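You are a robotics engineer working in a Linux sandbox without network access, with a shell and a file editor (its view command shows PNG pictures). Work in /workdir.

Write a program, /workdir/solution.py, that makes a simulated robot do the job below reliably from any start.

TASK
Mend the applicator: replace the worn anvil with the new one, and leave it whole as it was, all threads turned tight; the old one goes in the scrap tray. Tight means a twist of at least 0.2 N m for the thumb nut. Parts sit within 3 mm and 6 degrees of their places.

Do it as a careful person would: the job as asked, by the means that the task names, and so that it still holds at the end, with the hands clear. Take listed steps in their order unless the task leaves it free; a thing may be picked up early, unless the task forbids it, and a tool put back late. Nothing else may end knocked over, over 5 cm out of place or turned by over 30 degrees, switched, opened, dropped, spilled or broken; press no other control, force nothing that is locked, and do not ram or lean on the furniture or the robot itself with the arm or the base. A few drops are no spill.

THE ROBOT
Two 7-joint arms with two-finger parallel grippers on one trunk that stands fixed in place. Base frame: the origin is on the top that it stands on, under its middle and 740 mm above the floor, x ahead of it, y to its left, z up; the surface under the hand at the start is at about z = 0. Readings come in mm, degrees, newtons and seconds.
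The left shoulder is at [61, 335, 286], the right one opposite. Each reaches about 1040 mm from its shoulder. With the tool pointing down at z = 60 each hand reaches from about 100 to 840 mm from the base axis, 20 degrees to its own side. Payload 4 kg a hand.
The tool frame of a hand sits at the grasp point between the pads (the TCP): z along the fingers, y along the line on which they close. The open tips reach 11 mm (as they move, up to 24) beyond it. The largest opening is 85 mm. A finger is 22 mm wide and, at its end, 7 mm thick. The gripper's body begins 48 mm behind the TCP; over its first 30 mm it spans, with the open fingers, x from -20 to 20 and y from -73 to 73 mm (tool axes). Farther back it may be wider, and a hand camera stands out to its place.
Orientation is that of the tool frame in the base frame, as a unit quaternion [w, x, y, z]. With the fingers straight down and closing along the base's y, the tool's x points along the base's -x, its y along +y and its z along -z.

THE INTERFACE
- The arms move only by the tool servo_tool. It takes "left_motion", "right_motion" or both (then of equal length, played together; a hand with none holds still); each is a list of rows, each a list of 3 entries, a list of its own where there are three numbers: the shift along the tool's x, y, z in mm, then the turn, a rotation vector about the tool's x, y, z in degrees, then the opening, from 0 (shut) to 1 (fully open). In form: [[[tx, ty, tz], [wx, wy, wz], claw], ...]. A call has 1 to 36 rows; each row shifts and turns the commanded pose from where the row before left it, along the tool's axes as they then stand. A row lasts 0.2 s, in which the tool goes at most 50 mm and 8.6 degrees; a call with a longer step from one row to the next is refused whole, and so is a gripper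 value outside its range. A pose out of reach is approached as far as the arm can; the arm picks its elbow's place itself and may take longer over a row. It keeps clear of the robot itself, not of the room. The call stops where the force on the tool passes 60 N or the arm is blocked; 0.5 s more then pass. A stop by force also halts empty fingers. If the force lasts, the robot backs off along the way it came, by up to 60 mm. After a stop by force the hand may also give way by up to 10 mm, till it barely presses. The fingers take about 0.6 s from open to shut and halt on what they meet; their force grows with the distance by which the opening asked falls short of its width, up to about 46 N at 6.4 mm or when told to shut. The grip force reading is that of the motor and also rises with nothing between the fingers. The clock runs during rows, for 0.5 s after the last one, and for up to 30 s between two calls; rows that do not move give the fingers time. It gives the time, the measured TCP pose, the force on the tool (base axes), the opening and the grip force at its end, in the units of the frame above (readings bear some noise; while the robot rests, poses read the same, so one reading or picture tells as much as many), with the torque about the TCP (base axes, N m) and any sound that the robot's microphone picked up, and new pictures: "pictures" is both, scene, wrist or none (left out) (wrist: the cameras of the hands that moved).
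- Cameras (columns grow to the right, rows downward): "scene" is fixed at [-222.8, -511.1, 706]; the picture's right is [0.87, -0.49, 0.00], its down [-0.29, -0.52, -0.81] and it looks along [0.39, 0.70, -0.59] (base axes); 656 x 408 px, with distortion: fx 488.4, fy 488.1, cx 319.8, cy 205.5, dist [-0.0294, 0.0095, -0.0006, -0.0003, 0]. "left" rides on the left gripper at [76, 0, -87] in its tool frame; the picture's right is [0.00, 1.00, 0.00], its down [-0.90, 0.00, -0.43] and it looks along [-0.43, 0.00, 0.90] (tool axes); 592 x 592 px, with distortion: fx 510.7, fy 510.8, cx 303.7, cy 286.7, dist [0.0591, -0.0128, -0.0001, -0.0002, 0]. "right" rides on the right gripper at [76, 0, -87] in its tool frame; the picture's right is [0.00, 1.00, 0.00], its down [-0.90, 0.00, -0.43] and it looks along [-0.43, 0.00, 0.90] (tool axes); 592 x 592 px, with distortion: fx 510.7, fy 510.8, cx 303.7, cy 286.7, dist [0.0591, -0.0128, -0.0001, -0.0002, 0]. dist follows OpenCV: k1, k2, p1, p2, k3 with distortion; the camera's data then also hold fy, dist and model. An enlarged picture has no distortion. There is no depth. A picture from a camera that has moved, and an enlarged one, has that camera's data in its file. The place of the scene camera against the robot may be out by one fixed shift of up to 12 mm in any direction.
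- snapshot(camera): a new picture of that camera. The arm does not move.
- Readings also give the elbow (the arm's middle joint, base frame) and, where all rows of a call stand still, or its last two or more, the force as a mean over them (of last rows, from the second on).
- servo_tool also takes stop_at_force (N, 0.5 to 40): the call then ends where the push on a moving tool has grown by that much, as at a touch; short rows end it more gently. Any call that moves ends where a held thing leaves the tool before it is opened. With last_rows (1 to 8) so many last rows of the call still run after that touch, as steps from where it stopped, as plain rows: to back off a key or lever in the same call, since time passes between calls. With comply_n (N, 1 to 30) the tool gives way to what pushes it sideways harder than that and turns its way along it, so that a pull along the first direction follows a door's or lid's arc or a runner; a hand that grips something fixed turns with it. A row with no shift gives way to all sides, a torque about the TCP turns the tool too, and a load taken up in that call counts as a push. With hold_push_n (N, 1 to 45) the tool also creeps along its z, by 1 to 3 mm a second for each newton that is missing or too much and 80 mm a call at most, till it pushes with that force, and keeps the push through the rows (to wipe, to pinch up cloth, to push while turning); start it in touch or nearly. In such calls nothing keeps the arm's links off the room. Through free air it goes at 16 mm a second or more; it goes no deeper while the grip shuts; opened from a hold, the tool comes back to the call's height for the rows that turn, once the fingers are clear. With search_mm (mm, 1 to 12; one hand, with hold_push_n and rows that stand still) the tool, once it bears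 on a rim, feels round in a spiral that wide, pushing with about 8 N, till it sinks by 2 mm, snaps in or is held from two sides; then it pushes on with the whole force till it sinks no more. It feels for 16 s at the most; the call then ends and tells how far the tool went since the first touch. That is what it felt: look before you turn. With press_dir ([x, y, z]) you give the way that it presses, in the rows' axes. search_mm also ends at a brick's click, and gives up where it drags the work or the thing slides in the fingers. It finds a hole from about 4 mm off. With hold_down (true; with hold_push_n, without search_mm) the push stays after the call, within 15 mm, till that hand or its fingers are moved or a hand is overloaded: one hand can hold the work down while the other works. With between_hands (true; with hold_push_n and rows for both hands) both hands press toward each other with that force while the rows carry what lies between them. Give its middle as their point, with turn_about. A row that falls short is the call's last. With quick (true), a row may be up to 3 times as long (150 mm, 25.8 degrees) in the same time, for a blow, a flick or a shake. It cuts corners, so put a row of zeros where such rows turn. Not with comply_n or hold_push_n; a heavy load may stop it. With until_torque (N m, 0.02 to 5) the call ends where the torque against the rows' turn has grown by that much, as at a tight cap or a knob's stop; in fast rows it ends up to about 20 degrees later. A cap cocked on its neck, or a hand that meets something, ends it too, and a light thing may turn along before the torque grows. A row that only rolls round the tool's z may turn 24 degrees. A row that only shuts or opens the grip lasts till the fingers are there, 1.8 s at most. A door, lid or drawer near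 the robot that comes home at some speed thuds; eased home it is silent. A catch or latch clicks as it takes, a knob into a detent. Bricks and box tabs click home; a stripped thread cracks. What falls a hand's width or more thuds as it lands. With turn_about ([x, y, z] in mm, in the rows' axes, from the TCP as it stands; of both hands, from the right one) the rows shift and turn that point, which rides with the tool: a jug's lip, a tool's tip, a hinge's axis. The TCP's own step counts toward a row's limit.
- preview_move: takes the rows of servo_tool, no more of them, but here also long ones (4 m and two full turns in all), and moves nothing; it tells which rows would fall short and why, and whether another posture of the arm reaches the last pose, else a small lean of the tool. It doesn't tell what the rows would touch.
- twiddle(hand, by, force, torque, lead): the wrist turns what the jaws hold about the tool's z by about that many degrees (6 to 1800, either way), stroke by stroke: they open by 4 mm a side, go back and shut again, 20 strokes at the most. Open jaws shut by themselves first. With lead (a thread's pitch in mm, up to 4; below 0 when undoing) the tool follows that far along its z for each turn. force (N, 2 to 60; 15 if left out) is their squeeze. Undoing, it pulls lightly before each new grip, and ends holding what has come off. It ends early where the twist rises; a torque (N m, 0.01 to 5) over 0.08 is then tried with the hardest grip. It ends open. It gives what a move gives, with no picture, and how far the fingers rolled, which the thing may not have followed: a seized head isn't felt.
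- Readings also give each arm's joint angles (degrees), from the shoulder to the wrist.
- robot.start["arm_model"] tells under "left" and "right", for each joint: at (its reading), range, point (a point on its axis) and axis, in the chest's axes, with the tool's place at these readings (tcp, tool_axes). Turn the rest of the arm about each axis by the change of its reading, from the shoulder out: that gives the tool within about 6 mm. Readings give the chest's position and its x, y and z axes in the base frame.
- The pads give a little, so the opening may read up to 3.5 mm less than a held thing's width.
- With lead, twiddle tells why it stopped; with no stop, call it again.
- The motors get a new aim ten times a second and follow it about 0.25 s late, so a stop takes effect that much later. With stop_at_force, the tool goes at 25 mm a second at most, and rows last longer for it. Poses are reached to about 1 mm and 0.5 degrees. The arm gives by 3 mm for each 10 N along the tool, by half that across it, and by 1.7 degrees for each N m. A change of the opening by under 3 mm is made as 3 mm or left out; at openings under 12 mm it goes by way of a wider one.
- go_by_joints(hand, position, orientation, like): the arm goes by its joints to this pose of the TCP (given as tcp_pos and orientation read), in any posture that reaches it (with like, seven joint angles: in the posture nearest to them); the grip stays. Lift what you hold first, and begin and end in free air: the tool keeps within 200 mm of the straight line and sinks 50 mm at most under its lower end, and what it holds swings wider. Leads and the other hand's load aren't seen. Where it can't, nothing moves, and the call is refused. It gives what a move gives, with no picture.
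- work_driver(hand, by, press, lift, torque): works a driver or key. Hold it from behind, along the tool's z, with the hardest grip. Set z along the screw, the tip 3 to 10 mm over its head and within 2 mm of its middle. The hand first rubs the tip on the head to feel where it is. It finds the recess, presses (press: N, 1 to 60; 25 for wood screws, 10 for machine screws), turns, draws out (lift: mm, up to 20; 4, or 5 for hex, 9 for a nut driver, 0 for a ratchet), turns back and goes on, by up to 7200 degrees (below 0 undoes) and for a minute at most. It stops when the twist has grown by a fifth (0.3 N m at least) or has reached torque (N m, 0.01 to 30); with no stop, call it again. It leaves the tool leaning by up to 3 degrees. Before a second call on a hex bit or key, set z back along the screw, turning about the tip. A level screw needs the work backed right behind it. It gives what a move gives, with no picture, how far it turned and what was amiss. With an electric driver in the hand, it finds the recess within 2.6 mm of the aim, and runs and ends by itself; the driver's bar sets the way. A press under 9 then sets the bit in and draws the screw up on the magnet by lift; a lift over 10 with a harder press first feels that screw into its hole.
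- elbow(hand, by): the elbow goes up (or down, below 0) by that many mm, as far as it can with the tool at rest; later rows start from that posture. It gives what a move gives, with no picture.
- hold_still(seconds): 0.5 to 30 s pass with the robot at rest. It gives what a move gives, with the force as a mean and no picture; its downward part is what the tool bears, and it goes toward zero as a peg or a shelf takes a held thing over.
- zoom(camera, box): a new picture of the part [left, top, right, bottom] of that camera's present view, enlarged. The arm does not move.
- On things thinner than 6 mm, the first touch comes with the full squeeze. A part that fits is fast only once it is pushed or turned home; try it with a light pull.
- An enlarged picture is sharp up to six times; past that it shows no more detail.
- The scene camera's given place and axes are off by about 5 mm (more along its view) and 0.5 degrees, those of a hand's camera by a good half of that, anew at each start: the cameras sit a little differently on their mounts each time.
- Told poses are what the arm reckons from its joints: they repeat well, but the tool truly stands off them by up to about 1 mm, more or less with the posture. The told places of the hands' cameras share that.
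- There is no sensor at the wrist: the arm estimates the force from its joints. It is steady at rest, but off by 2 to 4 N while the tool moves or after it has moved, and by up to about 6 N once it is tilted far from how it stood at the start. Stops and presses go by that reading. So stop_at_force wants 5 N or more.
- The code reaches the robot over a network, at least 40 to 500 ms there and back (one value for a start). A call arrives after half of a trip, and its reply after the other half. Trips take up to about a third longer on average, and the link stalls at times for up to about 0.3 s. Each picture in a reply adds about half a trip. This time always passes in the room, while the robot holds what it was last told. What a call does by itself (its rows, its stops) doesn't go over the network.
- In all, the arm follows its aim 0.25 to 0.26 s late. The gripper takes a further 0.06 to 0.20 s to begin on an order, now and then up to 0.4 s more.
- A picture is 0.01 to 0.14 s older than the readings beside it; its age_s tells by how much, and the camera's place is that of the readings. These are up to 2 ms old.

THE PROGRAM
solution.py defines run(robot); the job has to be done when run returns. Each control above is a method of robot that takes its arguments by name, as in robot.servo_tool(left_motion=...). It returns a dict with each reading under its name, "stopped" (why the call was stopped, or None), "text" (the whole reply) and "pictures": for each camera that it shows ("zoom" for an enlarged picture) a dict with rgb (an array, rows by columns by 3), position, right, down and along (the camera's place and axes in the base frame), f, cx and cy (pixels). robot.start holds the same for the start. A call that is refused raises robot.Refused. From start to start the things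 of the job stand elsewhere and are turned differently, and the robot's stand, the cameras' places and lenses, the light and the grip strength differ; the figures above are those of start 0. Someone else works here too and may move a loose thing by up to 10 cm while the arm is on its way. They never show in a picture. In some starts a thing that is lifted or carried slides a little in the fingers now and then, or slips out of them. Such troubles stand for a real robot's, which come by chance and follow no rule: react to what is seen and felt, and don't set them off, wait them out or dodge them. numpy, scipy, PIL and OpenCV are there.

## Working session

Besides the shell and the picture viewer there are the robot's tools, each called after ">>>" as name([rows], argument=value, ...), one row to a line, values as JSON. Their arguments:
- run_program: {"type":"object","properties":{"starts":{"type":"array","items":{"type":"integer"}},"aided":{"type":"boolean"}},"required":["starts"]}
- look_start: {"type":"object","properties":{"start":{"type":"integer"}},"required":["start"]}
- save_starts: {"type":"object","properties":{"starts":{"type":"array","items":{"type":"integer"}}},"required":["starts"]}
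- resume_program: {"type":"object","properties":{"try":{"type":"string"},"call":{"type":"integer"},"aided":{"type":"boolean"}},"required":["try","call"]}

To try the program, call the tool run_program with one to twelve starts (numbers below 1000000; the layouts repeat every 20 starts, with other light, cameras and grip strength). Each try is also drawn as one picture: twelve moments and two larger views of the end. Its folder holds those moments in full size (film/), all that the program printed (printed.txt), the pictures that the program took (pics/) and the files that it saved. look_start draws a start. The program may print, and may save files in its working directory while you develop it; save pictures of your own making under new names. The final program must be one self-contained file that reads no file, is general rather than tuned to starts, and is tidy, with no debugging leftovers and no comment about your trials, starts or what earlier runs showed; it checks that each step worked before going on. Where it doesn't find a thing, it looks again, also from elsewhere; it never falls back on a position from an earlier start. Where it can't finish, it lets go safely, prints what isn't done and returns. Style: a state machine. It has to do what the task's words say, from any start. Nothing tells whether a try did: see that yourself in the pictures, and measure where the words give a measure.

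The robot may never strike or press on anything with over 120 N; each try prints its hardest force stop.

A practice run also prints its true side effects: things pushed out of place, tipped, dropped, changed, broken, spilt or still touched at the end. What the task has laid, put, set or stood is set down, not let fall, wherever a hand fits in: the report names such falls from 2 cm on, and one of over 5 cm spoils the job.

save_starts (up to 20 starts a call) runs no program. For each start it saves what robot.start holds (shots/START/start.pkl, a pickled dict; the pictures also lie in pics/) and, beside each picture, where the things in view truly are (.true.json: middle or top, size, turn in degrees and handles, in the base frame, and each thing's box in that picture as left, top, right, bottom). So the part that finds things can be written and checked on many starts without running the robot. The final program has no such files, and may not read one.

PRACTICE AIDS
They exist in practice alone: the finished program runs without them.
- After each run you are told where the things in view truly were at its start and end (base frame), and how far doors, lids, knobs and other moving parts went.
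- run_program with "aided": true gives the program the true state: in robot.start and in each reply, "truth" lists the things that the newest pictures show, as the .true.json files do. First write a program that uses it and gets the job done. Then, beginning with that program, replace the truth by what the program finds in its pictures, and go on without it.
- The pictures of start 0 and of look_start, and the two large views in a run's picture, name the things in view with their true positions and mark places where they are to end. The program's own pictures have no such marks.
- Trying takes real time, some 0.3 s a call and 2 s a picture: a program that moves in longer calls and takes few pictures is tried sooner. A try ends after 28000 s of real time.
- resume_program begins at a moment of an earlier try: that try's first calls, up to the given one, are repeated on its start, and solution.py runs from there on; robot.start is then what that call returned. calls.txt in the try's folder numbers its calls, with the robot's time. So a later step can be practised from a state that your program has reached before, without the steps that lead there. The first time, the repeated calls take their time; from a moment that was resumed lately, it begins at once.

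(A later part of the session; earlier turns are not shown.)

```bash
cd /workdir; cat src/80_job.py
```

```text
# ---------------------------------------------------------------- the job

COVERS = ["keeper", "guide", "far nut", "near nut", "ram"]
LIGHT_GRIP = NUT_WIDTH - 3.5
TIGHT = 0.2  # N m: the twist that a nut must withstand
PULL = 15  # N: enough to lift any part, too little to lift the frame
MOST_MOVES, MOST_SETBACKS = 60, 20


class Job:
    """The state machine. Each state is a method that gives the next state, or None at the end."""

    def __init__(self, robot):
        self.robot, self.arm = robot, Arm(robot)
        self.cell = Cell(self.arm)
        self.part = self.destination = self.goal = None
        self.moves = self.setbacks = 0
        self.tray_home, self.rim_grasps = None, []  # set once a part may have struck the tray

    def run(self):
        state = self.prepare
        while state:
            try:
                state = state()
            except (Setback, self.robot.Refused) as trouble:
                print(f"{state.__name__}: {trouble}")
                self.setbacks += 1
                if state == self.give_up:
                    state = self.report
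                else:
                    state = self.recover if self.setbacks <= MOST_SETBACKS else self.give_up

    # Getting ready

    def prepare(self):
        self.arm.stow_other_arm()
        self.arm.move(self.arm.aim.raised(max(0, 360 - self.arm.aim.p[2])))
        return self.survey

    def survey(self):
        cell = self.cell = Cell(self.arm)
        cell.survey()
        cell.tray, anvil = Body(TRAY, Pose()), Part("new anvil", Pose(), "bench")
        cell.find_tray()
        cell.fixtures.append(cell.tray)
        cell.find_part(anvil)
        cell.parts[anvil.name] = anvil
        if cell.plan(anvil, "seat"):
            cell.awaited.add(anvil)
        return self.choose

    def choose(self):
        """Picks the next part to move: what has fallen, then off from the top down, then on from
        the bottom up."""
        parts = self.cell.parts
        moves = [(name, "bench") for name, part in parts.items()
                 if part.where == "bench" and not part.stands()]
        if parts["worn anvil"].where == "seat":
            moves += [(name, "bench") for name in COVERS[::-1] if parts[name].where == "seat"]
        if parts["worn anvil"].where != "tray":
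            moves.append(("worn anvil", "tray"))
        moves += [(name, "seat") for name in ["new anvil", *COVERS] if not parts[name].home]
        self.moves += 1
        if self.moves > MOST_MOVES:
            return self.give_up
        if not moves:
            return self.check_tray if self.tray_home else self.finish
        self.part, self.destination = parts[moves[0][0]], moves[0][1]
        return self.plan

    # Taking a part

    def plan(self):
        """Chooses a grasp. If none has room, a part that is in the way is moved first, or else this
        one is brought out into the open."""
        cell, part = self.cell, self.part
        destination = cell.plan(part, self.destination)
        if destination is None:
            self.part = cell.plan_clearing(part, self.destination) or part
            if self.part is part and not (part.where == "bench"
                                          and cell.plan(part, "bench", rough=True)):
                raise Setback(f"no grasp of the {part.name} has room")
        self.destination = destination or "bench"
        return self.approach

    def approach(self):
        cell, part = self.cell, self.part
        expected = part.pose
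        cell.travel(part.pose @ part.grasp @ HOVER)
        if not cell.sees_in_place(part):
            raise Setback(f"the {part.name} is not where it was")
        return self.take if is_near(expected, part.pose, 5, 8) else self.choose

    def take(self):
        part, arm = self.part, self.arm
        tool, part.home = part.pose @ part.grasp, False
        self.cell.awaited.discard(part)
        arm.move(tool @ HOVER, tool @ Pose((0, 0, -28)))
        if arm.feel(tool, 12) > 2.5:
            raise Setback(f"the fingers met something on their way to the {part.name}")
        if part.where == "seat" and part.kind is NUT_KIND:
            return self.screw_on if self.destination == "seat" else self.unscrew
        return self.lift

    def stroke_ends(self, axis):
        """How far, either way, the hand has room to turn from this pose round a nut."""
        room, ends = self.cell.room_for(self.part, True), []
        for way in (-1, 1):
            poses = {}
            for turn in way * np.arange(12, 130, 12):
                if not room.admits(axis.spun(turn), WIDEST / 2, winding=125):
                    break
                poses[turn] = [axis.spun(turn), axis.spun(turn).raised(130)]
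            reached = (turn for turn in reversed(poses) if self.arm.reaches(poses[turn]))
            ends.append(next(reached, 0))
        if ends[1] - ends[0] < 30:
            raise Setback("the hand has no room to turn the nut")
        return ends

    def nut_axis(self, rise):
        """The upright hand's pose round the nut, once that has risen so far off its seat."""
        part = self.part
        tool = part.pose @ part.grasp
        return downward(tool.p, coordinates(tool)[5]).raised(rise - self.cell.off_seat(part).p[2])

    def unscrew(self):
        arm, part = self.arm, self.part
        rise, grip = self.cell.off_seat(part).p[2], 0
        back, forth = self.stroke_ends(self.nut_axis(rise))
        while rise < THREAD + 4 * PITCH:
            axis = self.nut_axis(min(rise, THREAD))
            arm.wind(axis.spun(back), NUT_OPENING)
            rise += PITCH * arm.wind(axis.spun(forth), grip) / 360
            grip = LIGHT_GRIP
            if rise > THREAD and arm.feel(arm.aim.raised(6), 10, slack=3) < 3:
                part.pose = arm.aim @ part.grasp.inverse()
                return self.lift
        raise Setback(f"the {part.name} does not come off")

    def make_do(self):
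        """Takes whatever hold the jaws have on the part as a rough grasp."""
        part, width = self.part, self.arm.width
        if width > 4:
            part.grasp = Grasp(part.grasp, width, round(min(width + 10, WIDEST)), rough=True)
            self.destination = "bench"

    def lift(self):
        cell, part, arm = self.cell, self.part, self.arm
        arm.grip(0)
        if part.where == "bench" and (part.grasp.rough or abs(arm.width - part.grasp.width) > 3):
            self.make_do()
        if abs(arm.width - part.grasp.width) > 3:
            raise Setback(f"the fingers closed to {arm.width:.0f} mm on the {part.name}")
        free = arm.aim @ HOVER
        if part.where == "seat":
            mouth = cell.frame.pose.p[2] + part.kind.mouth
            free = arm.aim.raised(max(0, mouth + 8 - part.pose.p[2]))
        cell.held, cell.hold, part.where = part, part.grasp.inverse(), "hand"
        if arm.feel(free, PULL, slack=4) > 4:
            raise Setback(f"the {part.name} is held fast")
        if not cell.sees_held(cell.look_at(part)) and not (part.grasp.rough and cell.holds()):
            raise Setback(f"the {part.name} is not to be seen in the hand")
        return self.carry

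    # Putting it somewhere

    def carry(self):
        cell, part = self.cell, self.part
        kind, destination = part.kind, self.destination
        rests = kind.rests if destination == "bench" else kind.rests[:1]
        grasp = Grasp(cell.hold.inverse(), part.grasp.width, part.grasp.opening, part.grasp.rough)
        above = {"bench": 25, "tray": 55, "seat": kind.mouth + 15 - part.seat.p[2]}[destination]
        if grasp.rough:
            rest, above = part.as_it_is(), above + part.shape.radius
            rests = [rest.raised(max(0, -grasp.lowest(rest)))]
        places = (cell.place_for(part, grasp, destination, rest, spare)
                  for rest in rests for spare in (4, 0))
        self.goal = next(filter(None, places), None)
        if self.goal is None:
            if destination == "bench":
                self.make_do()
            raise Setback(f"the hand cannot bring the {part.name} to the {destination}")
        cell.travel(self.goal.raised(above) @ cell.hold.inverse())
        return self.insert if destination == "seat" else self.set_down

    def set_down(self):
        cell, part, arm = self.cell, self.part, self.arm
        if self.destination == "tray":
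            expected = cell.tray.pose
            if not cell.sees(cell.look(), cell.tray, ON_BENCH):
                cell.find_tray(cell.tray.middle)
            if expected.gap_to(cell.tray.pose)[0] > 5:
                return self.carry
        if not cell.sees_held(cell.look_at(part)) and not cell.holds():
            raise Setback(f"the {part.name} has left the hand")
        tool = self.goal @ cell.hold.inverse()
        arm.move(tool.raised(arm.aim.p[2] - tool.p[2]))
        short = arm.feel(tool.raised(-4), 8, slack=7)
        if short > 9 + 10 * len(part.failed_grasps) and not part.grasp.rough:
            cell.ground.bare &= ~Room([Body(part.shape, self.goal)]).footprints()
            raise Setback(f"the {part.name} met something above the {self.destination}")
        return self.release

    def insert(self):
        cell, part, arm = self.cell, self.part, self.arm
        depth = THREAD - 0.9 if part.kind is NUT_KIND else 0
        above = part.kind.mouth + 4 - part.seat.p[2] - depth
        for attempt, nudge in enumerate(((0, 0), (0, 0), (0, 0.8), (0, -0.8), (0.8, 0), (-0.8, 0))):
            for _ in range(3):
                view = cell.look_at(part, 45)
                if not cell.sees_held(view) or not cell.sees_frame(view):
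                    raise Setback(f"the {part.name} and its seat are not both to be seen")
                if part.grasp.gap_to(cell.hold.inverse())[1] > (4 if attempt else 10):
                    raise Setback(f"the {part.name} has turned in the fingers")
                self.goal = cell.frame.pose @ part.seat.shifted((*nudge, depth))
                tool = self.goal @ cell.hold.inverse()
                if is_near(arm.aim, tool.raised(above), 0.5, 0.4):
                    break
                arm.move(tool.raised(above))
            if arm.feel(tool.raised(-3), 12, slack=5) < 5:
                return self.release
            arm.move(tool.raised(above))
        raise Setback(f"the {part.name} does not go into its seat")

    def screw_on(self):
        """Runs the nut down with a light grip. It may take up to a turn for the thread to catch."""
        arm, rise = self.arm, self.cell.off_seat(self.part).p[2]
        back, forth = self.stroke_ends(self.nut_axis(rise))
        while rise > -1.2 * PITCH:
            axis = self.nut_axis(max(rise, 0))
            arm.wind(axis.spun(forth), NUT_OPENING)
            rise -= PITCH * arm.wind(axis.spun(back), LIGHT_GRIP) / 360
        return self.tighten

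    def tighten(self):
        """Turns the nut with the hardest grip till the pads slip on it, which limits the twist.
        That twist is measured against the readings of the open hand, in two strokes."""
        arm, part, axis = self.arm, self.part, self.nut_axis(0)
        back, forth = self.stroke_ends(axis)
        arm.wind(axis.spun(back), NUT_OPENING)
        idle, tight_strokes = [], 0
        for _ in range(10):
            idle += arm.twists_along(min(48, forth - back), 6)
            arm.grip(0)
            twists = arm.twists_along(-min(48, forth - back))
            arm.grip(NUT_OPENING)
            tight_strokes += np.percentile(twists, 75) - np.mean(idle) > TIGHT
            if tight_strokes == 2:
                self.goal, part.home = part.pose.raised(-self.cell.off_seat(part).p[2]), True
                return self.release
        raise Setback(f"the {part.name} does not get tight")

    def release(self):
        cell, part, arm = self.cell, self.part, self.arm
        tight, part.home, part.pose = part.home, False, self.goal
        arm.grip(part.grasp.opening)
        cell.held, part.where = None, self.destination
        arm.move(arm.aim @ HOVER, step=20)
        part.failed_grasps.clear()
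        if part.where == "bench" and (part.grasp.rough or not part.stands()):
            return self.search
        if not cell.sees_in_place(part):
            raise Setback(f"the {part.name} is not where it was put")
        part.home = (part.where == "seat" and (tight or part.kind is not NUT_KIND)
                     and abs(cell.off_seat(part).p[2]) < 3.5)
        return self.choose

    # After a setback

    def recover(self):
        """Gets the hand clear. A part that is still in it is put on the bench, to be taken anew."""
        cell, part, arm = self.cell, self.part, self.arm
        if part is None:
            return self.survey
        part.failed_grasps.append(part.grasp)
        arm.lift_elbow()
        if cell.held:
            arm.grip(0)
            if not cell.holds():
                self.make_do()
            part.pose = arm.aim @ cell.hold
            rise = np.clip(part.kind.mouth + 15 - part.pose.p[2], 0, 70)
            if cell.holds() and arm.feel(arm.aim.raised(rise), PULL, slack=4) < 4:
                self.destination = "bench"
                return self.carry
        cell.held = None
        arm.let_go()
        if arm.aim.p[2] < 200:
            arm.feel(arm.aim @ HOVER, PULL)
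        return self.search

    def search(self):
        """Finds where the part has come to rest, and the tray if the part may have struck it."""
        cell, part, tray = self.cell, self.part, self.cell.tray
        part.where, part.home = "bench", False
        part.pose = part.pose.raised(min(0, 30 - part.middle[2]))
        if np.linalg.norm((part.middle - tray.middle)[:2]) < tray.shape.radius + part.shape.radius:
            self.tray_home = self.tray_home or tray.pose
            cell.follow_tray()
        cell.find_part(part, part.middle)
        return self.choose

    def check_tray(self):
        """Sees whether the tray has been knocked out of its place, and the anvil out of it."""
        cell, self.part = self.cell, self.cell.parts["worn anvil"]
        cell.follow_tray()
        if not slide(cell.tray.pose, self.tray_home):
            return self.finish
        cell.find_part(self.part, cell.tray.middle)
        return self.draw_tray if self.part.where == "tray" else self.choose

    def draw_tray(self):
        """Draws the tray back to its place, with a light grip on its rim."""
        cell, arm, way = self.cell, self.arm, slide(self.cell.tray.pose, self.tray_home)
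        grasp = cell.rim_grasp(way, self.rim_grasps)
        if grasp is None:
            return self.finish
        self.rim_grasps.append(grasp)
        cell.travel(way[0] @ grasp @ HOVER)
        if arm.feel(way[0] @ grasp, 12) > 2.5:
            raise Setback("the fingers met something on their way to the tray's rim")
        arm.grip(grasp.width - 4)
        for pose in way[1:]:
            if arm.feel(pose @ grasp, PULL, slack=4) > 4:
                raise Setback("the tray is caught on something")
            self.part.pose = pose @ cell.tray.pose.inverse() @ self.part.pose
            cell.tray.pose = pose
        arm.grip(grasp.opening)
        arm.move(arm.aim @ HOVER, step=20)
        return self.choose

    # Ending

    def finish(self):
        self.cell.travel(LOOKOUTS[1])
        return self.report

    def give_up(self):
        """Lowers what is in the hand till something bears it, lets go and draws back."""
        cell, arm = self.cell, self.arm
        if cell.holds():
            arm.feel(arm.aim.raised(-arm.aim.p[2]), 8)
            cell.held.where = "bench"
        cell.held = None
        arm.let_go()
        arm.feel(arm.aim @ HOVER, PULL)
        cell.travel(LOOKOUTS[1])
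        return self.report

    def report(self):
        parts = self.cell.parts
        undone = [f"the {name} is not fitted" for name in ["new anvil", *COVERS]
                  if name not in parts or not parts[name].home]
        if "worn anvil" not in parts or parts["worn anvil"].where != "tray":
            undone.insert(0, "the worn anvil is not in the scrap tray")
        if self.tray_home and slide(self.cell.tray.pose, self.tray_home):
            undone.append("the scrap tray is not back in its place")
        done = "the new anvil is in, both nuts are tight and the worn anvil is in the scrap tray"
        print(f"Not done: {'; '.join(undone)}." if undone else f"Done: {done}.")


def run(robot):
    Job(robot).run()
```

```bash
cd /workdir; cat src/70_cell.py
```

```text
# ---------------------------------------------------------------- what the robot knows of the bench

# High poses from which the camera sees the bench; places by which a route may go round things.
LOOKOUTS = [downward((x, y, 340), yaw) for x, y, yaw in (
    (230, 230, 0), (210, 50, -90), (380, -100, -90), (200, 170, -175),
    (130, 90, -215), (120, 20, -20), (190, 230, -110), (250, -20, -150))]
HUBS = [(170, 60), (250, 20), (200, 160), (230, -120), (255, -200), (215, -165)]
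# Heights at which the hand and its load may cross the bench, each with a distance to spare.
LANES = [(80, 10), *itertools.product((120, 165, 220, 290), (10, 0))]

# How far a thing may be off what is known of it: in mm along, and degrees about, three axes.
ON_BENCH = (3, 3, 0.4, 0.05, 0.05, 5)
IN_NEST = (1, 1, 0.5, 0.05, 0.05, 0.5)
IN_SEAT = (0.7, 0.7, 0.4, 0.2, 0.2, 1)
OVER_SEAT = (1, 1, 5, 3, 3, 2)
IN_HAND = (0.8, 0.3, 0.5, 0.2, 0.5, 0.8)
SLID = (2.5, 0.3, 4, 0.3, 6, 2.5)
FALLEN = (2, 2, 3, 7, 7, 7)


class Cell:
    """The things on the bench, and the ways of looking at them and moving among them."""

    def __init__(self, arm):
        self.arm, self.parts, self.held, self.hold = arm, {}, None, None
        self.awaited = set()  # parts on the bench whose planned grasps have to stay free
        self.fixtures = [TRUNK]
        self.ground = self.frame = self.nest = self.tray = None

    def bodies(self, *without):
        """Everything known that is not in the hand."""
        return [body for body in (*self.fixtures, *self.parts.values())
                if body is not self.held and body not in without]

    def seated(self):
        return [part for part in self.parts.values() if part.where == "seat"]

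    def off_seat(self, part):
        """The part's pose, seen from its seat."""
        return (self.frame.pose @ part.seat).inverse() @ part.pose

    def holds(self):
        return self.held is not None and abs(self.arm.width - self.held.grasp.width) < 3

    # Seeing

    def look(self, point=None, half=None):
        view = self.arm.look(point, half)
        if self.held:
            self.held.pose = self.arm.aim @ self.hold
            view.near_bodies.append(Body(self.held.shape, self.held.pose))
        return view

    def look_at(self, body, margin=12):
        if body is self.held:
            body.pose = self.arm.aim @ self.hold
        return self.look(body.middle, body.shape.radius + margin)

    def sees(self, view, body, *spreads, axes=Pose()):
        """Fits the body to the picture; says whether it is there. If not, its pose is kept.
        A wider spread, given second, counts only where it fits clearly better."""
        others, needed, found = self.bodies(body), 0.25, None
        for spread in spreads:
            trial = Body(body.shape, body.pose)
            support = fit([view], trial, others, spread, axes)
            if support > needed and (body is self.held
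                                     or support + agreement([view], trial, others) > 0.6):
                needed, found = support + 0.1, trial.pose
            else:
                needed = max(needed, 0.35)
        body.pose = found or body.pose
        return found is not None

    def sees_frame(self, view):
        """Fits the frame to the picture, and with it all that sits in it."""
        seated, inward = self.seated(), self.frame.pose.inverse()
        fitted = [solid.moved(inward @ part.pose) for part in seated for solid in part.shape.solids]
        whole = Body(Shape(*FRAME.solids, *fitted), self.nest.pose)
        if fit([view], whole, self.bodies(self.frame, *seated), IN_NEST) < 0.2:
            return False
        for part in seated:
            part.pose = whole.pose @ inward @ part.pose
        self.frame.pose = whole.pose
        return True

    def sees_held(self, view):
        """Fits the held part to the picture, and notes how it lies in the hand."""
        view.near_bodies.pop()
        part, tool, found = self.held, self.arm.aim, False
        for slide in (0, 8, 16) if self.holds() else ():
            part.pose = (tool @ self.hold).raised(-slide)
            found = self.sees(view, part, *([SLID] if slide else [IN_HAND, SLID]), axes=tool)
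            if found:
                self.hold = tool.inverse() @ part.pose
                break
        part.pose = tool @ self.hold
        view.near_bodies.append(Body(part.shape, part.pose))
        return found

    def sees_in_place(self, part):
        """Takes a close picture; says whether the part is about where it is thought to be."""
        if part.where != "seat":
            return self.sees(self.look_at(part), part, ON_BENCH)
        view = self.look_at(part, 45)
        return self.sees_frame(view) and self.sees(view, part, IN_SEAT, OVER_SEAT)

    # Moving

    def route(self, goal, then=(), load=None):
        """Poses that lead up, across and down to the goal, clear of everything; or None.

        The arm must be able to go on through `then`. `load` is points that ride with the tool.
        """
        def lifted(pose, level):
            return pose.raised(max(0, level - pose.points(points)[:, 2].min()))

        room, points = Room(self.bodies()), hand_points(round(self.arm.opening))
        if self.held:
            load = self.hold.points(self.held.shape.outline)
        points = points if load is None else np.vstack([points, load])
        room.allow(lifted(self.arm.aim, LANES[-1][0]).points(points))
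        refusals = 0
        for (level, spare), hub in itertools.product(LANES, (None, *HUBS)):
            across = [lifted(self.arm.aim, level), lifted(goal, level)]
            if hub:
                across[1:1] = [Pose((*hub, pose.p[2]), pose.R) for pose in across]
            steps = glide(across, 15, 6)
            if (room.clears(steps, points, spare)
                    and all(np.hypot(*wrist_of(step)[:2]) > 210 for step in steps)):
                if self.arm.reaches([*across, goal, *then]):
                    return [*across, across[-1], goal]
                refusals += 1
                if refusals == 5:
                    break
        return None

    def go_to(self, goal):
        """Goes there if there is a clear way; says whether there was."""
        route = self.route(goal)
        if route:
            self.arm.sweep(route)
        return bool(route)

    def travel(self, goal):
        if not self.go_to(goal):
            raise Setback("no clear way leads to the next pose")

    # Planning

    def room_for(self, part, at_seat):
        """The room for handling a part. At its seat its grasps are known to clear the applicator,
        and the new anvil is not handled till the frame is bare."""
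        ignored = self.seated() if at_seat or part.name == "new anvil" else []
        return Room(self.bodies(part, *ignored, self.frame if at_seat else None))

    def place_for(self, part, grasp, destination, rest, spare=0.0):
        """A pose of the part, so resting, to which this grasp can bring it; or None.
        With no room to spare, the finger tips may touch down a little before the part does."""
        def reachable(place, shifts):
            def by(way):
                return in_easy_reach(place @ way, 125, spare, shifts)
            return by(grasp) & (not onward or np.any([by(way) for way in onward], 0))

        def suits(place):
            tool = place @ grasp
            further = (room.admits(place @ way, way.opening, spare, 125) for way in onward)
            return (room.admits(tool.raised(early), grasp.opening, spare, 125)
                    and room.clears([tool.raised(z) for z in (25, 50, 75)], hand)
                    and (not onward or any(further))
                    and (destination != "bench" or self.spares_awaited(part, place)))

        hand, early, onward = hand_points(grasp.opening), 0 if spare > 0 else 3, []
        room, places = self.room_for(part, destination == "seat"), [self.frame.pose @ part.seat]
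        if destination == "tray":
            places = tray_places(self.tray)
        elif destination == "bench":
            if grasp.lowest(rest) < -early:
                return None
            turned_over = angle_between(part.pose.R[2], rest.R[2]) >= 45
            if not grasp.rough and (rest is part.kind.rests[0] or not turned_over):
                onward = part.kind.onward_grasps(rest)
            free = self.ground.bare & ~Room(self.bodies(part)).footprints()
            shunned = {self.tray, *self.awaited} - {part}
            places = parking_places(part, rest, free, shunned, reachable)
        load, refused = grasp.inverse().points(part.shape.outline), []
        for place in filter(suits, itertools.islice(places, 5000)):
            tool = place @ grasp
            if not any(is_near(tool, other, 60, 25) for other in refused):
                if self.route(tool.raised(40), [tool, tool @ HOVER], load):
                    return place
                refused.append(tool)
                if len(refused) == 8:
                    break
        return None

    def spares_awaited(self, part, place):
        """Whether, with a part parked there, the awaited parts can still be taken."""
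        return all(Room([Body(part.shape, place)]).clears(way_in(other.pose @ other.grasp),
                                                          hand_points(other.grasp.opening + 12))
                   for other in self.awaited - {part})

    def plan(self, part, destination, rough=False):
        """Sets the part's grasp for a move, and gives its destination: the one asked for, or the
        bench if no grasp suits both ends and it has to be righted or taken from a better place.
        Gives None if no grasp has room."""
        def awkwardness(hold):
            pose, grasp = hold
            return round(max(lean_of(pose @ grasp), lean_of(rest @ grasp)) / 5
                         + max(0, winding_of(pose @ grasp) - 120) / 25
                         + 2 * part.failed_grasps.count(grasp))

        kind, at_seat = part.kind, part.where == "seat"
        room = self.room_for(part, at_seat)
        poses = [part.pose] if at_seat else part.alike(part.pose)
        moves = [(destination, kind.rests[0], kind.grasps)]
        moves += [("bench", rest, kind.grasps if at_seat else kind.pinches) for rest in kind.rests]
        if rough:
            grasps = list(itertools.islice(part.rough_grasps(room), 12))
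            poses, moves = [part.pose], [("bench", part.as_it_is(), [grasp]) for grasp in grasps]
        for spare, (goal, rest, grasps) in itertools.product((0, -3, -12), moves):
            holds = [(pose, grasp) for grasp in grasps for pose in poses
                     if max(lean_of(pose @ grasp), lean_of(rest @ grasp)) < STEEPEST]
            fitting = ((pose, grasp) for pose, grasp in sorted(holds, key=awkwardness)
                       if room.admits(pose @ grasp, grasp.opening, spare))
            placeless, leeway = set(), 4 if goal != "seat" and spare == 0 else 0
            for pose, grasp in itertools.islice((h for h in fitting if h[1] not in placeless), 12):
                part.pose, self.arm.opening = pose, grasp.opening
                if self.route(pose @ grasp @ HOVER, [pose @ grasp]):
                    if self.place_for(part, grasp, goal, rest, leeway):
                        part.grasp = grasp
                        return goal
                    placeless.add(grasp)
        return None

    def plan_clearing(self, part, destination):
        """Gives a parked part that is in this one's way, with its removal planned; or None."""
        for other in self.bodies(part, *self.fixtures):
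            if other.where == "bench" and np.linalg.norm(other.middle - part.middle) < 200:
                del self.parts[other.name]
                has_room = self.plan(part, destination)
                self.parts[other.name] = other
                if has_room:
                    self.awaited.add(part)
                    if self.plan(other, "bench"):
                        return other
        return None

    def rim_grasp(self, way, tried):
        """A grasp by which the tray can be drawn through these poses, a new one if possible."""
        room, around = Room(self.bodies()), Room(self.bodies(self.tray, self.parts["worn anvil"]))
        for spare, grasp in itertools.product((0, -3, -12), sorted(RIM_GRASPS, key=tried.count)):
            tools, self.arm.opening = [pose @ grasp for pose in way], grasp.opening
            if (room.admits(tools[0], grasp.opening, spare)
                    and all(around.admits(tool, grasp.opening, spare) for tool in tools)
                    and self.route(tools[0] @ HOVER, [tools[0], tools[-1], tools[-1] @ HOVER])):
                return grasp
        return None

    # Searching

    def open_up(self):
        """Gets the empty fingers out of the picture."""
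        if not self.held and self.arm.opening < WIDEST:
            self.arm.grip(WIDEST)

    def lookouts(self):
        """Goes from one high viewpoint to the next, and yields a picture from each."""
        first = sorted(LOOKOUTS[:4], key=lambda pose: self.arm.aim.gap_to(pose)[1])
        for pose in first + LOOKOUTS[4:]:
            if self.go_to(pose):
                self.open_up()
                yield self.look()

    def views_round(self, target, half=None):
        """Yields pictures of so many mm round a point, from up to three sides."""
        relaxed, known = relaxed_yaw(downward(target, 0)), self.bodies()
        sides, room = ((-85, -105, -60), (0, -25, 25), (100, 75, 125)), Room(known)
        for windings in sides[::-1] if coordinates(self.arm.aim)[5] > relaxed else sides:
            for lean, distance, winding in itertools.product((0, -20, 15), (290, 400), windings):
                tool = downward((0, 0, 0), relaxed + winding) @ Pose(R=rotation("y", lean))
                tool = tool.shifted(target - (tool @ self.arm.mount).points((0, 0, distance)))
                eye = (tool @ self.arm.mount).p
                if (in_easy_reach(tool) and room.clears([tool], hand_points(WIDEST))
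                        and trace(known, eye, unit([target - eye]))[0] > distance - 100
                        and self.go_to(tool)):
                    self.open_up()
                    yield self.look(target, half) if half else self.look()
                    break

    def examine(self, body, near, rests, period, tilts=(), guesses=()):
        """Looks for a body near a point: at the guessed poses, in its rests, or else tilted."""
        views, known = list(self.views_round(near, 2.5 * body.shape.radius + 15)), self.bodies(body)
        lattice, found = Lattice(views, body.shape, near, known, self.ground), []

        def try_poses(poses, spread, handicap=0.0):
            for trial in (Body(body.shape, pose) for pose in poses):
                merit = fit(views, trial, known, spread) - handicap
                if merit > 0.27 and agreement(views, trial, known) > 0.3:
                    found.append((merit, trial.pose))

        if views:
            turns = spins_of([rest.R for rest in rests], period)
            resting = lattice.likely_poses(turns, 5, resting=True)
            try_poses(guesses, OVER_SEAT)
            try_poses(resting, ON_BENCH)
            if tilts and len(views) > 1 and all(merit < 0.55 for merit, _ in found):
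                leaning = lattice.likely_poses(spins_of(tilts, period), 8, resting=False)
                try_poses(resting[:2] + leaning, FALLEN, handicap=0.08)
        if found:
            body.pose = max(found, key=lambda entry: entry[0])[1]
        return bool(found)

    def find(self, body, rests, period, tilts=(), near=None):
        """Searches the bench for a body, first near a point if given; says whether it is found."""
        first = [] if near is None else itertools.islice(self.views_round(near), 1)
        shape, tried = body.shape, []
        for view in itertools.chain(first, self.lookouts()):
            known = self.bodies(body)
            for odds, pose, _ in candidates([view], shape, rests, period, known, self.ground):
                point = pose.points(shape.middle)
                fresh = all(np.linalg.norm(point - other) > 1.5 * shape.radius for other in tried)
                if odds > 0.25 and fresh:
                    tried.append(point)
                    if self.examine(body, point, rests, period, tilts):
                        return True
        return False

    def find_tray(self, near=None):
        if not self.find(self.tray, [Pose()], 180, near=near):
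            raise Setback("the scrap tray is not to be seen")

    def follow_tray(self):
        """Looks where the tray now is, after something may have moved it."""
        tray = self.tray
        if not self.examine(tray, tray.middle, [Pose()], 180, guesses=[tray.pose]):
            self.find(tray, [Pose()], 180, near=tray.middle)

    def find_part(self, part, near=None):
        """Finds a part that has fallen or been moved, and notes where it now is."""
        kind, seat = part.kind, self.frame.pose @ part.seat
        ways, guesses = (kind.rests, kind.period, kind.tilts()), [seat, seat.raised(7)]
        by_seat = near is not None and np.linalg.norm((near - seat.p)[:2]) < 40
        if not (by_seat and self.examine(part, seat.points(part.shape.middle), *ways, guesses)
                or self.find(part, *ways, near)):
            raise Setback(f"the {part.name} is not to be found")
        part.pose = min(part.alike(part.pose), key=lambda pose: seat.gap_to(pose)[1])
        off, in_tray = self.off_seat(part), self.tray.pose.inverse().points(part.middle)
        in_line = np.hypot(*off.p[:2]) < 4 and seat.gap_to(part.pose)[1] < 15
        if in_line and part.pose.p[2] < kind.mouth - 1:
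            part.where = "seat"
        elif part.name == "worn anvil" and np.all(np.abs(in_tray) < (45, 60, 35)):
            part.where = "tray"
        else:
            part.where = "bench"

    def survey(self):
        """Finds the leaflet, the applicator and the bare bench, and calibrates the camera."""
        views = []
        for view in self.lookouts():
            views.append(view)
            if len(views) < 4:
                continue
            self.arm.camera.balance(views)
            self.ground, leaflet = Ground(views), find_leaflet(views)
            self.fixtures = [TRUNK, leaflet] if leaflet else [TRUNK]
            found = candidates(views, APPLICATOR, [Pose()], 360, self.fixtures, self.ground)
            if leaflet and found and found[0][0] > 1:
                break
        else:
            raise Setback("the applicator or its leaflet is not to be seen")
        _, pose, view = found[0]
        applicator = Body(APPLICATOR, pose)
        fit([view], applicator, self.fixtures, (4, 4, 2, 0.05, 0.05, 4))
        finger_views = [self.arm.look_at_fingers()]
        views = list(self.views_round(applicator.pose.points((0, 0, 55)), 110))
        finger_views.append(self.arm.look_at_fingers())
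        if (len(views) < 2 or calibrate(views, applicator, finger_views) < 0.35
                or abs(applicator.pose.p[2]) > 3):
            raise Setback("the camera could not be calibrated on the applicator")
        self.frame, self.nest = Body(FRAME, applicator.pose), Body(NEST, applicator.pose)
        self.fixtures += [self.frame, self.nest]
        for name in KINDS.keys() - {"new anvil"}:
            self.parts[name] = part = Part(name, Pose(), "seat")
            part.pose = self.frame.pose @ part.seat
```

```bash
cd /workdir; cat src/00_head.py src/50_arm.py
```

```text
"""Replaces the worn anvil of a crimping applicator with the new one.

The right arm does the work, guided by its hand camera; the left one is stowed. Ram, thumb nuts,
guide and keeper come off and are parked on the bench, the worn anvil goes to the scrap tray, the
new one into the pocket, and the rest goes back in reverse order, with both nuts turned tight.

Things are found and measured by fitting models of their shapes and colours to the pictures. `Job`
is the state machine: every state checks its own result, and a failed check leads to `recover`,
which frees the hand and looks for the part anew. Units are mm, degrees, N and N m.
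"""

import dataclasses
import functools
import itertools

import cv2
import numpy as np
from scipy.spatial.transform import Rotation
# ---------------------------------------------------------------- the arm

SHOULDER = np.array([60.0, -330.0, 286.0])
UPPER_ARM, FOREARM = 421.0, 314.0
DOWN = np.diag([-1.0, 1.0, -1.0])
WIDEST = 85.0


class Setback(Exception):
    """A step did not work out; the message says what was seen or felt."""


def downward(place, yaw):
    """The tool pointing down; at yaw 0 its camera is on the -x side."""
    return Pose(place, rotation("z", yaw) @ DOWN)


def wrist_of(pose):
    """The wrist's place, seen from the shoulder."""
    return pose.points([0, 0, -310]) - SHOULDER


def lean_of(pose):
    return angle_between(-UP, pose.R[:, 2])


def relaxed_yaw(pose):
    """The yaw at which the wrist is not wound either way."""
    return heading(wrist_of(pose)) - 180


def coordinates(pose):
    """Place, tilt and yaw of the tool, the yaw counted the way that the wrist can wind."""
    tilt = unit(np.cross(-UP, pose.R[:, 2])) * lean_of(pose)
    level = Rotation.from_rotvec(-tilt, degrees=True).as_matrix() @ pose.R @ DOWN
    relaxed = relaxed_yaw(pose)
    return np.r_[pose.p, tilt[:2], relaxed + wrapped(heading(level[:, 0]) - relaxed)]


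def glide(poses, step=45.0, turn=8.0):
    """Poses at even steps from the first of these through all the others."""
    steps = [poses[0]]
    for a, b in itertools.pairwise(map(coordinates, poses)):
        distance, tilt, yaw = map(np.linalg.norm, np.split(b - a, [3, 5]))
        count = 1 + int(max(distance / step, (tilt + yaw) / turn))
        for c in np.linspace(a, b, count + 1)[1:]:
            steps.append(motion([*c[:5], 0]) @ downward((0, 0, 0), c[5]))
    return steps


def rows_through(poses, opening):
    return [[a.inverse().points(b.p).tolist(), a.turn_to(b).tolist(), opening / WIDEST]
            for a, b in itertools.pairwise(poses)]


def pose_in(reading, hand="right"):
    w, x, y, z = reading[hand + "_orientation"]
    return Pose(reading[hand + "_tcp_pos"], Rotation.from_quat([x, y, z, w]).as_matrix())


class Arm:
    """The right arm with its gripper and camera. `aim` is the pose that it was last sent to."""

    def __init__(self, robot):
        self.robot, self.reading = robot, robot.start
        self.aim, self.opening = pose_in(robot.start), WIDEST
        self.camera, self.lens = Camera(), robot.start["pictures"]["right"]
        self.mounts = [self.aim.inverse() @ View(self.lens, self.camera).told]

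    @property
    def mount(self):
        turns = Rotation.from_matrix([m.R for m in self.mounts])
        return Pose(np.mean([m.p for m in self.mounts], 0), turns.mean().as_matrix())

    @property
    def width(self):
        return self.reading["right_gripper_width"]

    def reaches(self, poses):
        """Whether the arm can go through these poses from where it stands."""
        rows = rows_through(glide([self.aim, *poses], 400, 45), self.opening)
        try:
            return "every row is in reach" in self.robot.preview_move(right_motion=rows)["text"]
        except self.robot.Refused:
            return False

    def send(self, rows, **stops):
        """Plays rows; gives the reason if they were stopped or fell short."""
        for first in range(0, len(rows), 36):
            self.reading = self.robot.servo_tool(right_motion=rows[first:first + 36], **stops)
            for shift, turn, _ in rows[first:first + 36]:
                self.aim = self.aim @ motion(np.r_[shift, turn])
            distance, angle = self.aim.gap_to(pose_in(self.reading))
            cut_short = self.reading["stopped"] or "out of reach" in self.reading["text"]
            if cut_short:
                self.aim = pose_in(self.reading)
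            if self.reading["stopped"]:
                return self.reading["stopped"]
            if max(distance / 6, angle / 4) > (1 if cut_short else 2.5):
                return f"the tool fell short by {distance:.0f} mm and {angle:.0f} degrees"
        return None

    def move(self, *poses, step=45.0):
        """Goes through the poses, in what should be free air."""
        stopped = self.send(rows_through(glide([self.aim, *poses, poses[-1]], step), self.opening))
        if stopped:
            raise Setback(stopped)

    def sweep(self, poses):
        """Goes a long way in legs, for the elbow drifts; the more so if the tool leans."""
        steps = glide([self.aim, *poses])
        leg = 6 if np.ptp([coordinates(step)[3:5] for step in steps], 0).max() > 35 else 12
        for first in range(1, len(steps), leg):
            self.move(*steps[first:first + leg])
            self.lift_elbow()

    def feel(self, pose, force, slack=2.0):
        """Goes slowly toward the pose till it bears on something; gives the mm that are left.

        The force reading may stop it in free air, so a stop counts only within `slack` of the
        pose, or where a second try gets no farther.
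        """
        left = np.linalg.norm(pose.p - self.aim.p)
        for _ in range(6):
            rows = rows_through(glide([self.aim, pose], 5), self.opening)
            stopped = self.send(rows, stop_at_force=force)
            if stopped and "force" not in stopped and "fell short" not in stopped:
                raise Setback(stopped)
            before, left = left, np.linalg.norm(pose.p - pose_in(self.reading).p)
            if left < slack or left > before - 0.7:
                break
        return left

    def wind(self, pose, opening):
        """Sets the jaws, then rolls the upright tool to the pose, which is near its axis.
        Gives the degrees that it turned."""
        self.opening, before = opening, coordinates(self.aim)[5]
        turn = float(coordinates(pose)[5] - before)
        count = int(abs(turn) / 13) + 1
        rows = rows_through([self.aim, self.aim, pose.rolled(turn)], opening)
        stopped = self.send(rows + [[[0, 0, 0], [0, 0, -turn / count], opening / WIDEST]] * count)
        if stopped and "left the tool" not in stopped:
            raise Setback(stopped)
        return abs(coordinates(self.aim)[5] - before)

    def twists_along(self, turn, count=8):
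        """Rolls in small steps; gives the torque about the vertical, read at rest after each."""
        twists = []
        for _ in range(count):
            self.move(self.aim.spun(turn / count))
            twists.append(self.reading["right_wrist_torque"][2])
        return twists

    def lift_elbow(self):
        """Brings the elbow back up if it has drifted to the side, where it might meet the room."""
        across = unit(np.cross(UP, wrist_of(self.aim)))
        if not -70 < (self.reading["right_elbow"] - SHOULDER) @ across < 110:
            self.reading = self.robot.elbow(hand="right", by=300)

    def grip(self, opening):
        self.opening = opening
        self.send(rows_through([self.aim, self.aim], opening))

    def let_go(self):
        """Opens the jaws a little if they are squeezing something."""
        if self.width > self.opening + 1.5:
            self.grip(min(WIDEST, self.width + 8))

    def look(self, point=None, half=None):
        """A picture of all that the camera sees, or of so many mm round a point."""
        size = self.lens["rgb"].shape[0] - 1
        middle, reach = np.full(2, size / 2), size / 2
        if point is not None:
            local = (self.aim @ self.mount @ self.camera.error).inverse().points(point)
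            reach = np.clip(self.lens["f"] * half / local[2], size / 11, reach)
            middle = self.lens["f"] * local[:2] / local[2] + (self.lens["cx"], self.lens["cy"])
        middle = np.clip(middle, reach, size - reach)
        part = [int(v) for v in (*(middle - reach), *(middle + reach))]
        view = View(self.robot.zoom(camera="right", box=part)["pictures"]["zoom"], self.camera)
        self.mounts.append(pose_in(self.reading).inverse() @ view.told)
        self.aim = view.told @ self.mount.inverse()
        view.near_bodies = [Body(fingers_shape(round(self.width)), self.aim)]
        return view

    def look_at_fingers(self):
        self.grip(26)
        view = self.look(self.aim.p, 33)
        self.grip(WIDEST)
        return view

    def stow_other_arm(self):
        """Swings the left arm out to its own side, clear of the work."""
        start = pose_in(self.robot.start, "left")
        rise = rows_through(glide([start, start.raised(120)]), WIDEST)
        stopped = self.robot.servo_tool(left_motion=rise)["stopped"]
        x, y, z, w = Rotation.from_matrix(downward((0, 0, 0), 30).R).as_quat().tolist()
        stopped = stopped or self.robot.go_by_joints(
            hand="left", position=[60, 850, 395], orientation=[w, x, y, z],
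            like=[-90, 30, 0, 50, 0, 100, -120])["stopped"]
        if stopped:
            raise Setback(f"the left arm did not get out of the way: {stopped}")
```

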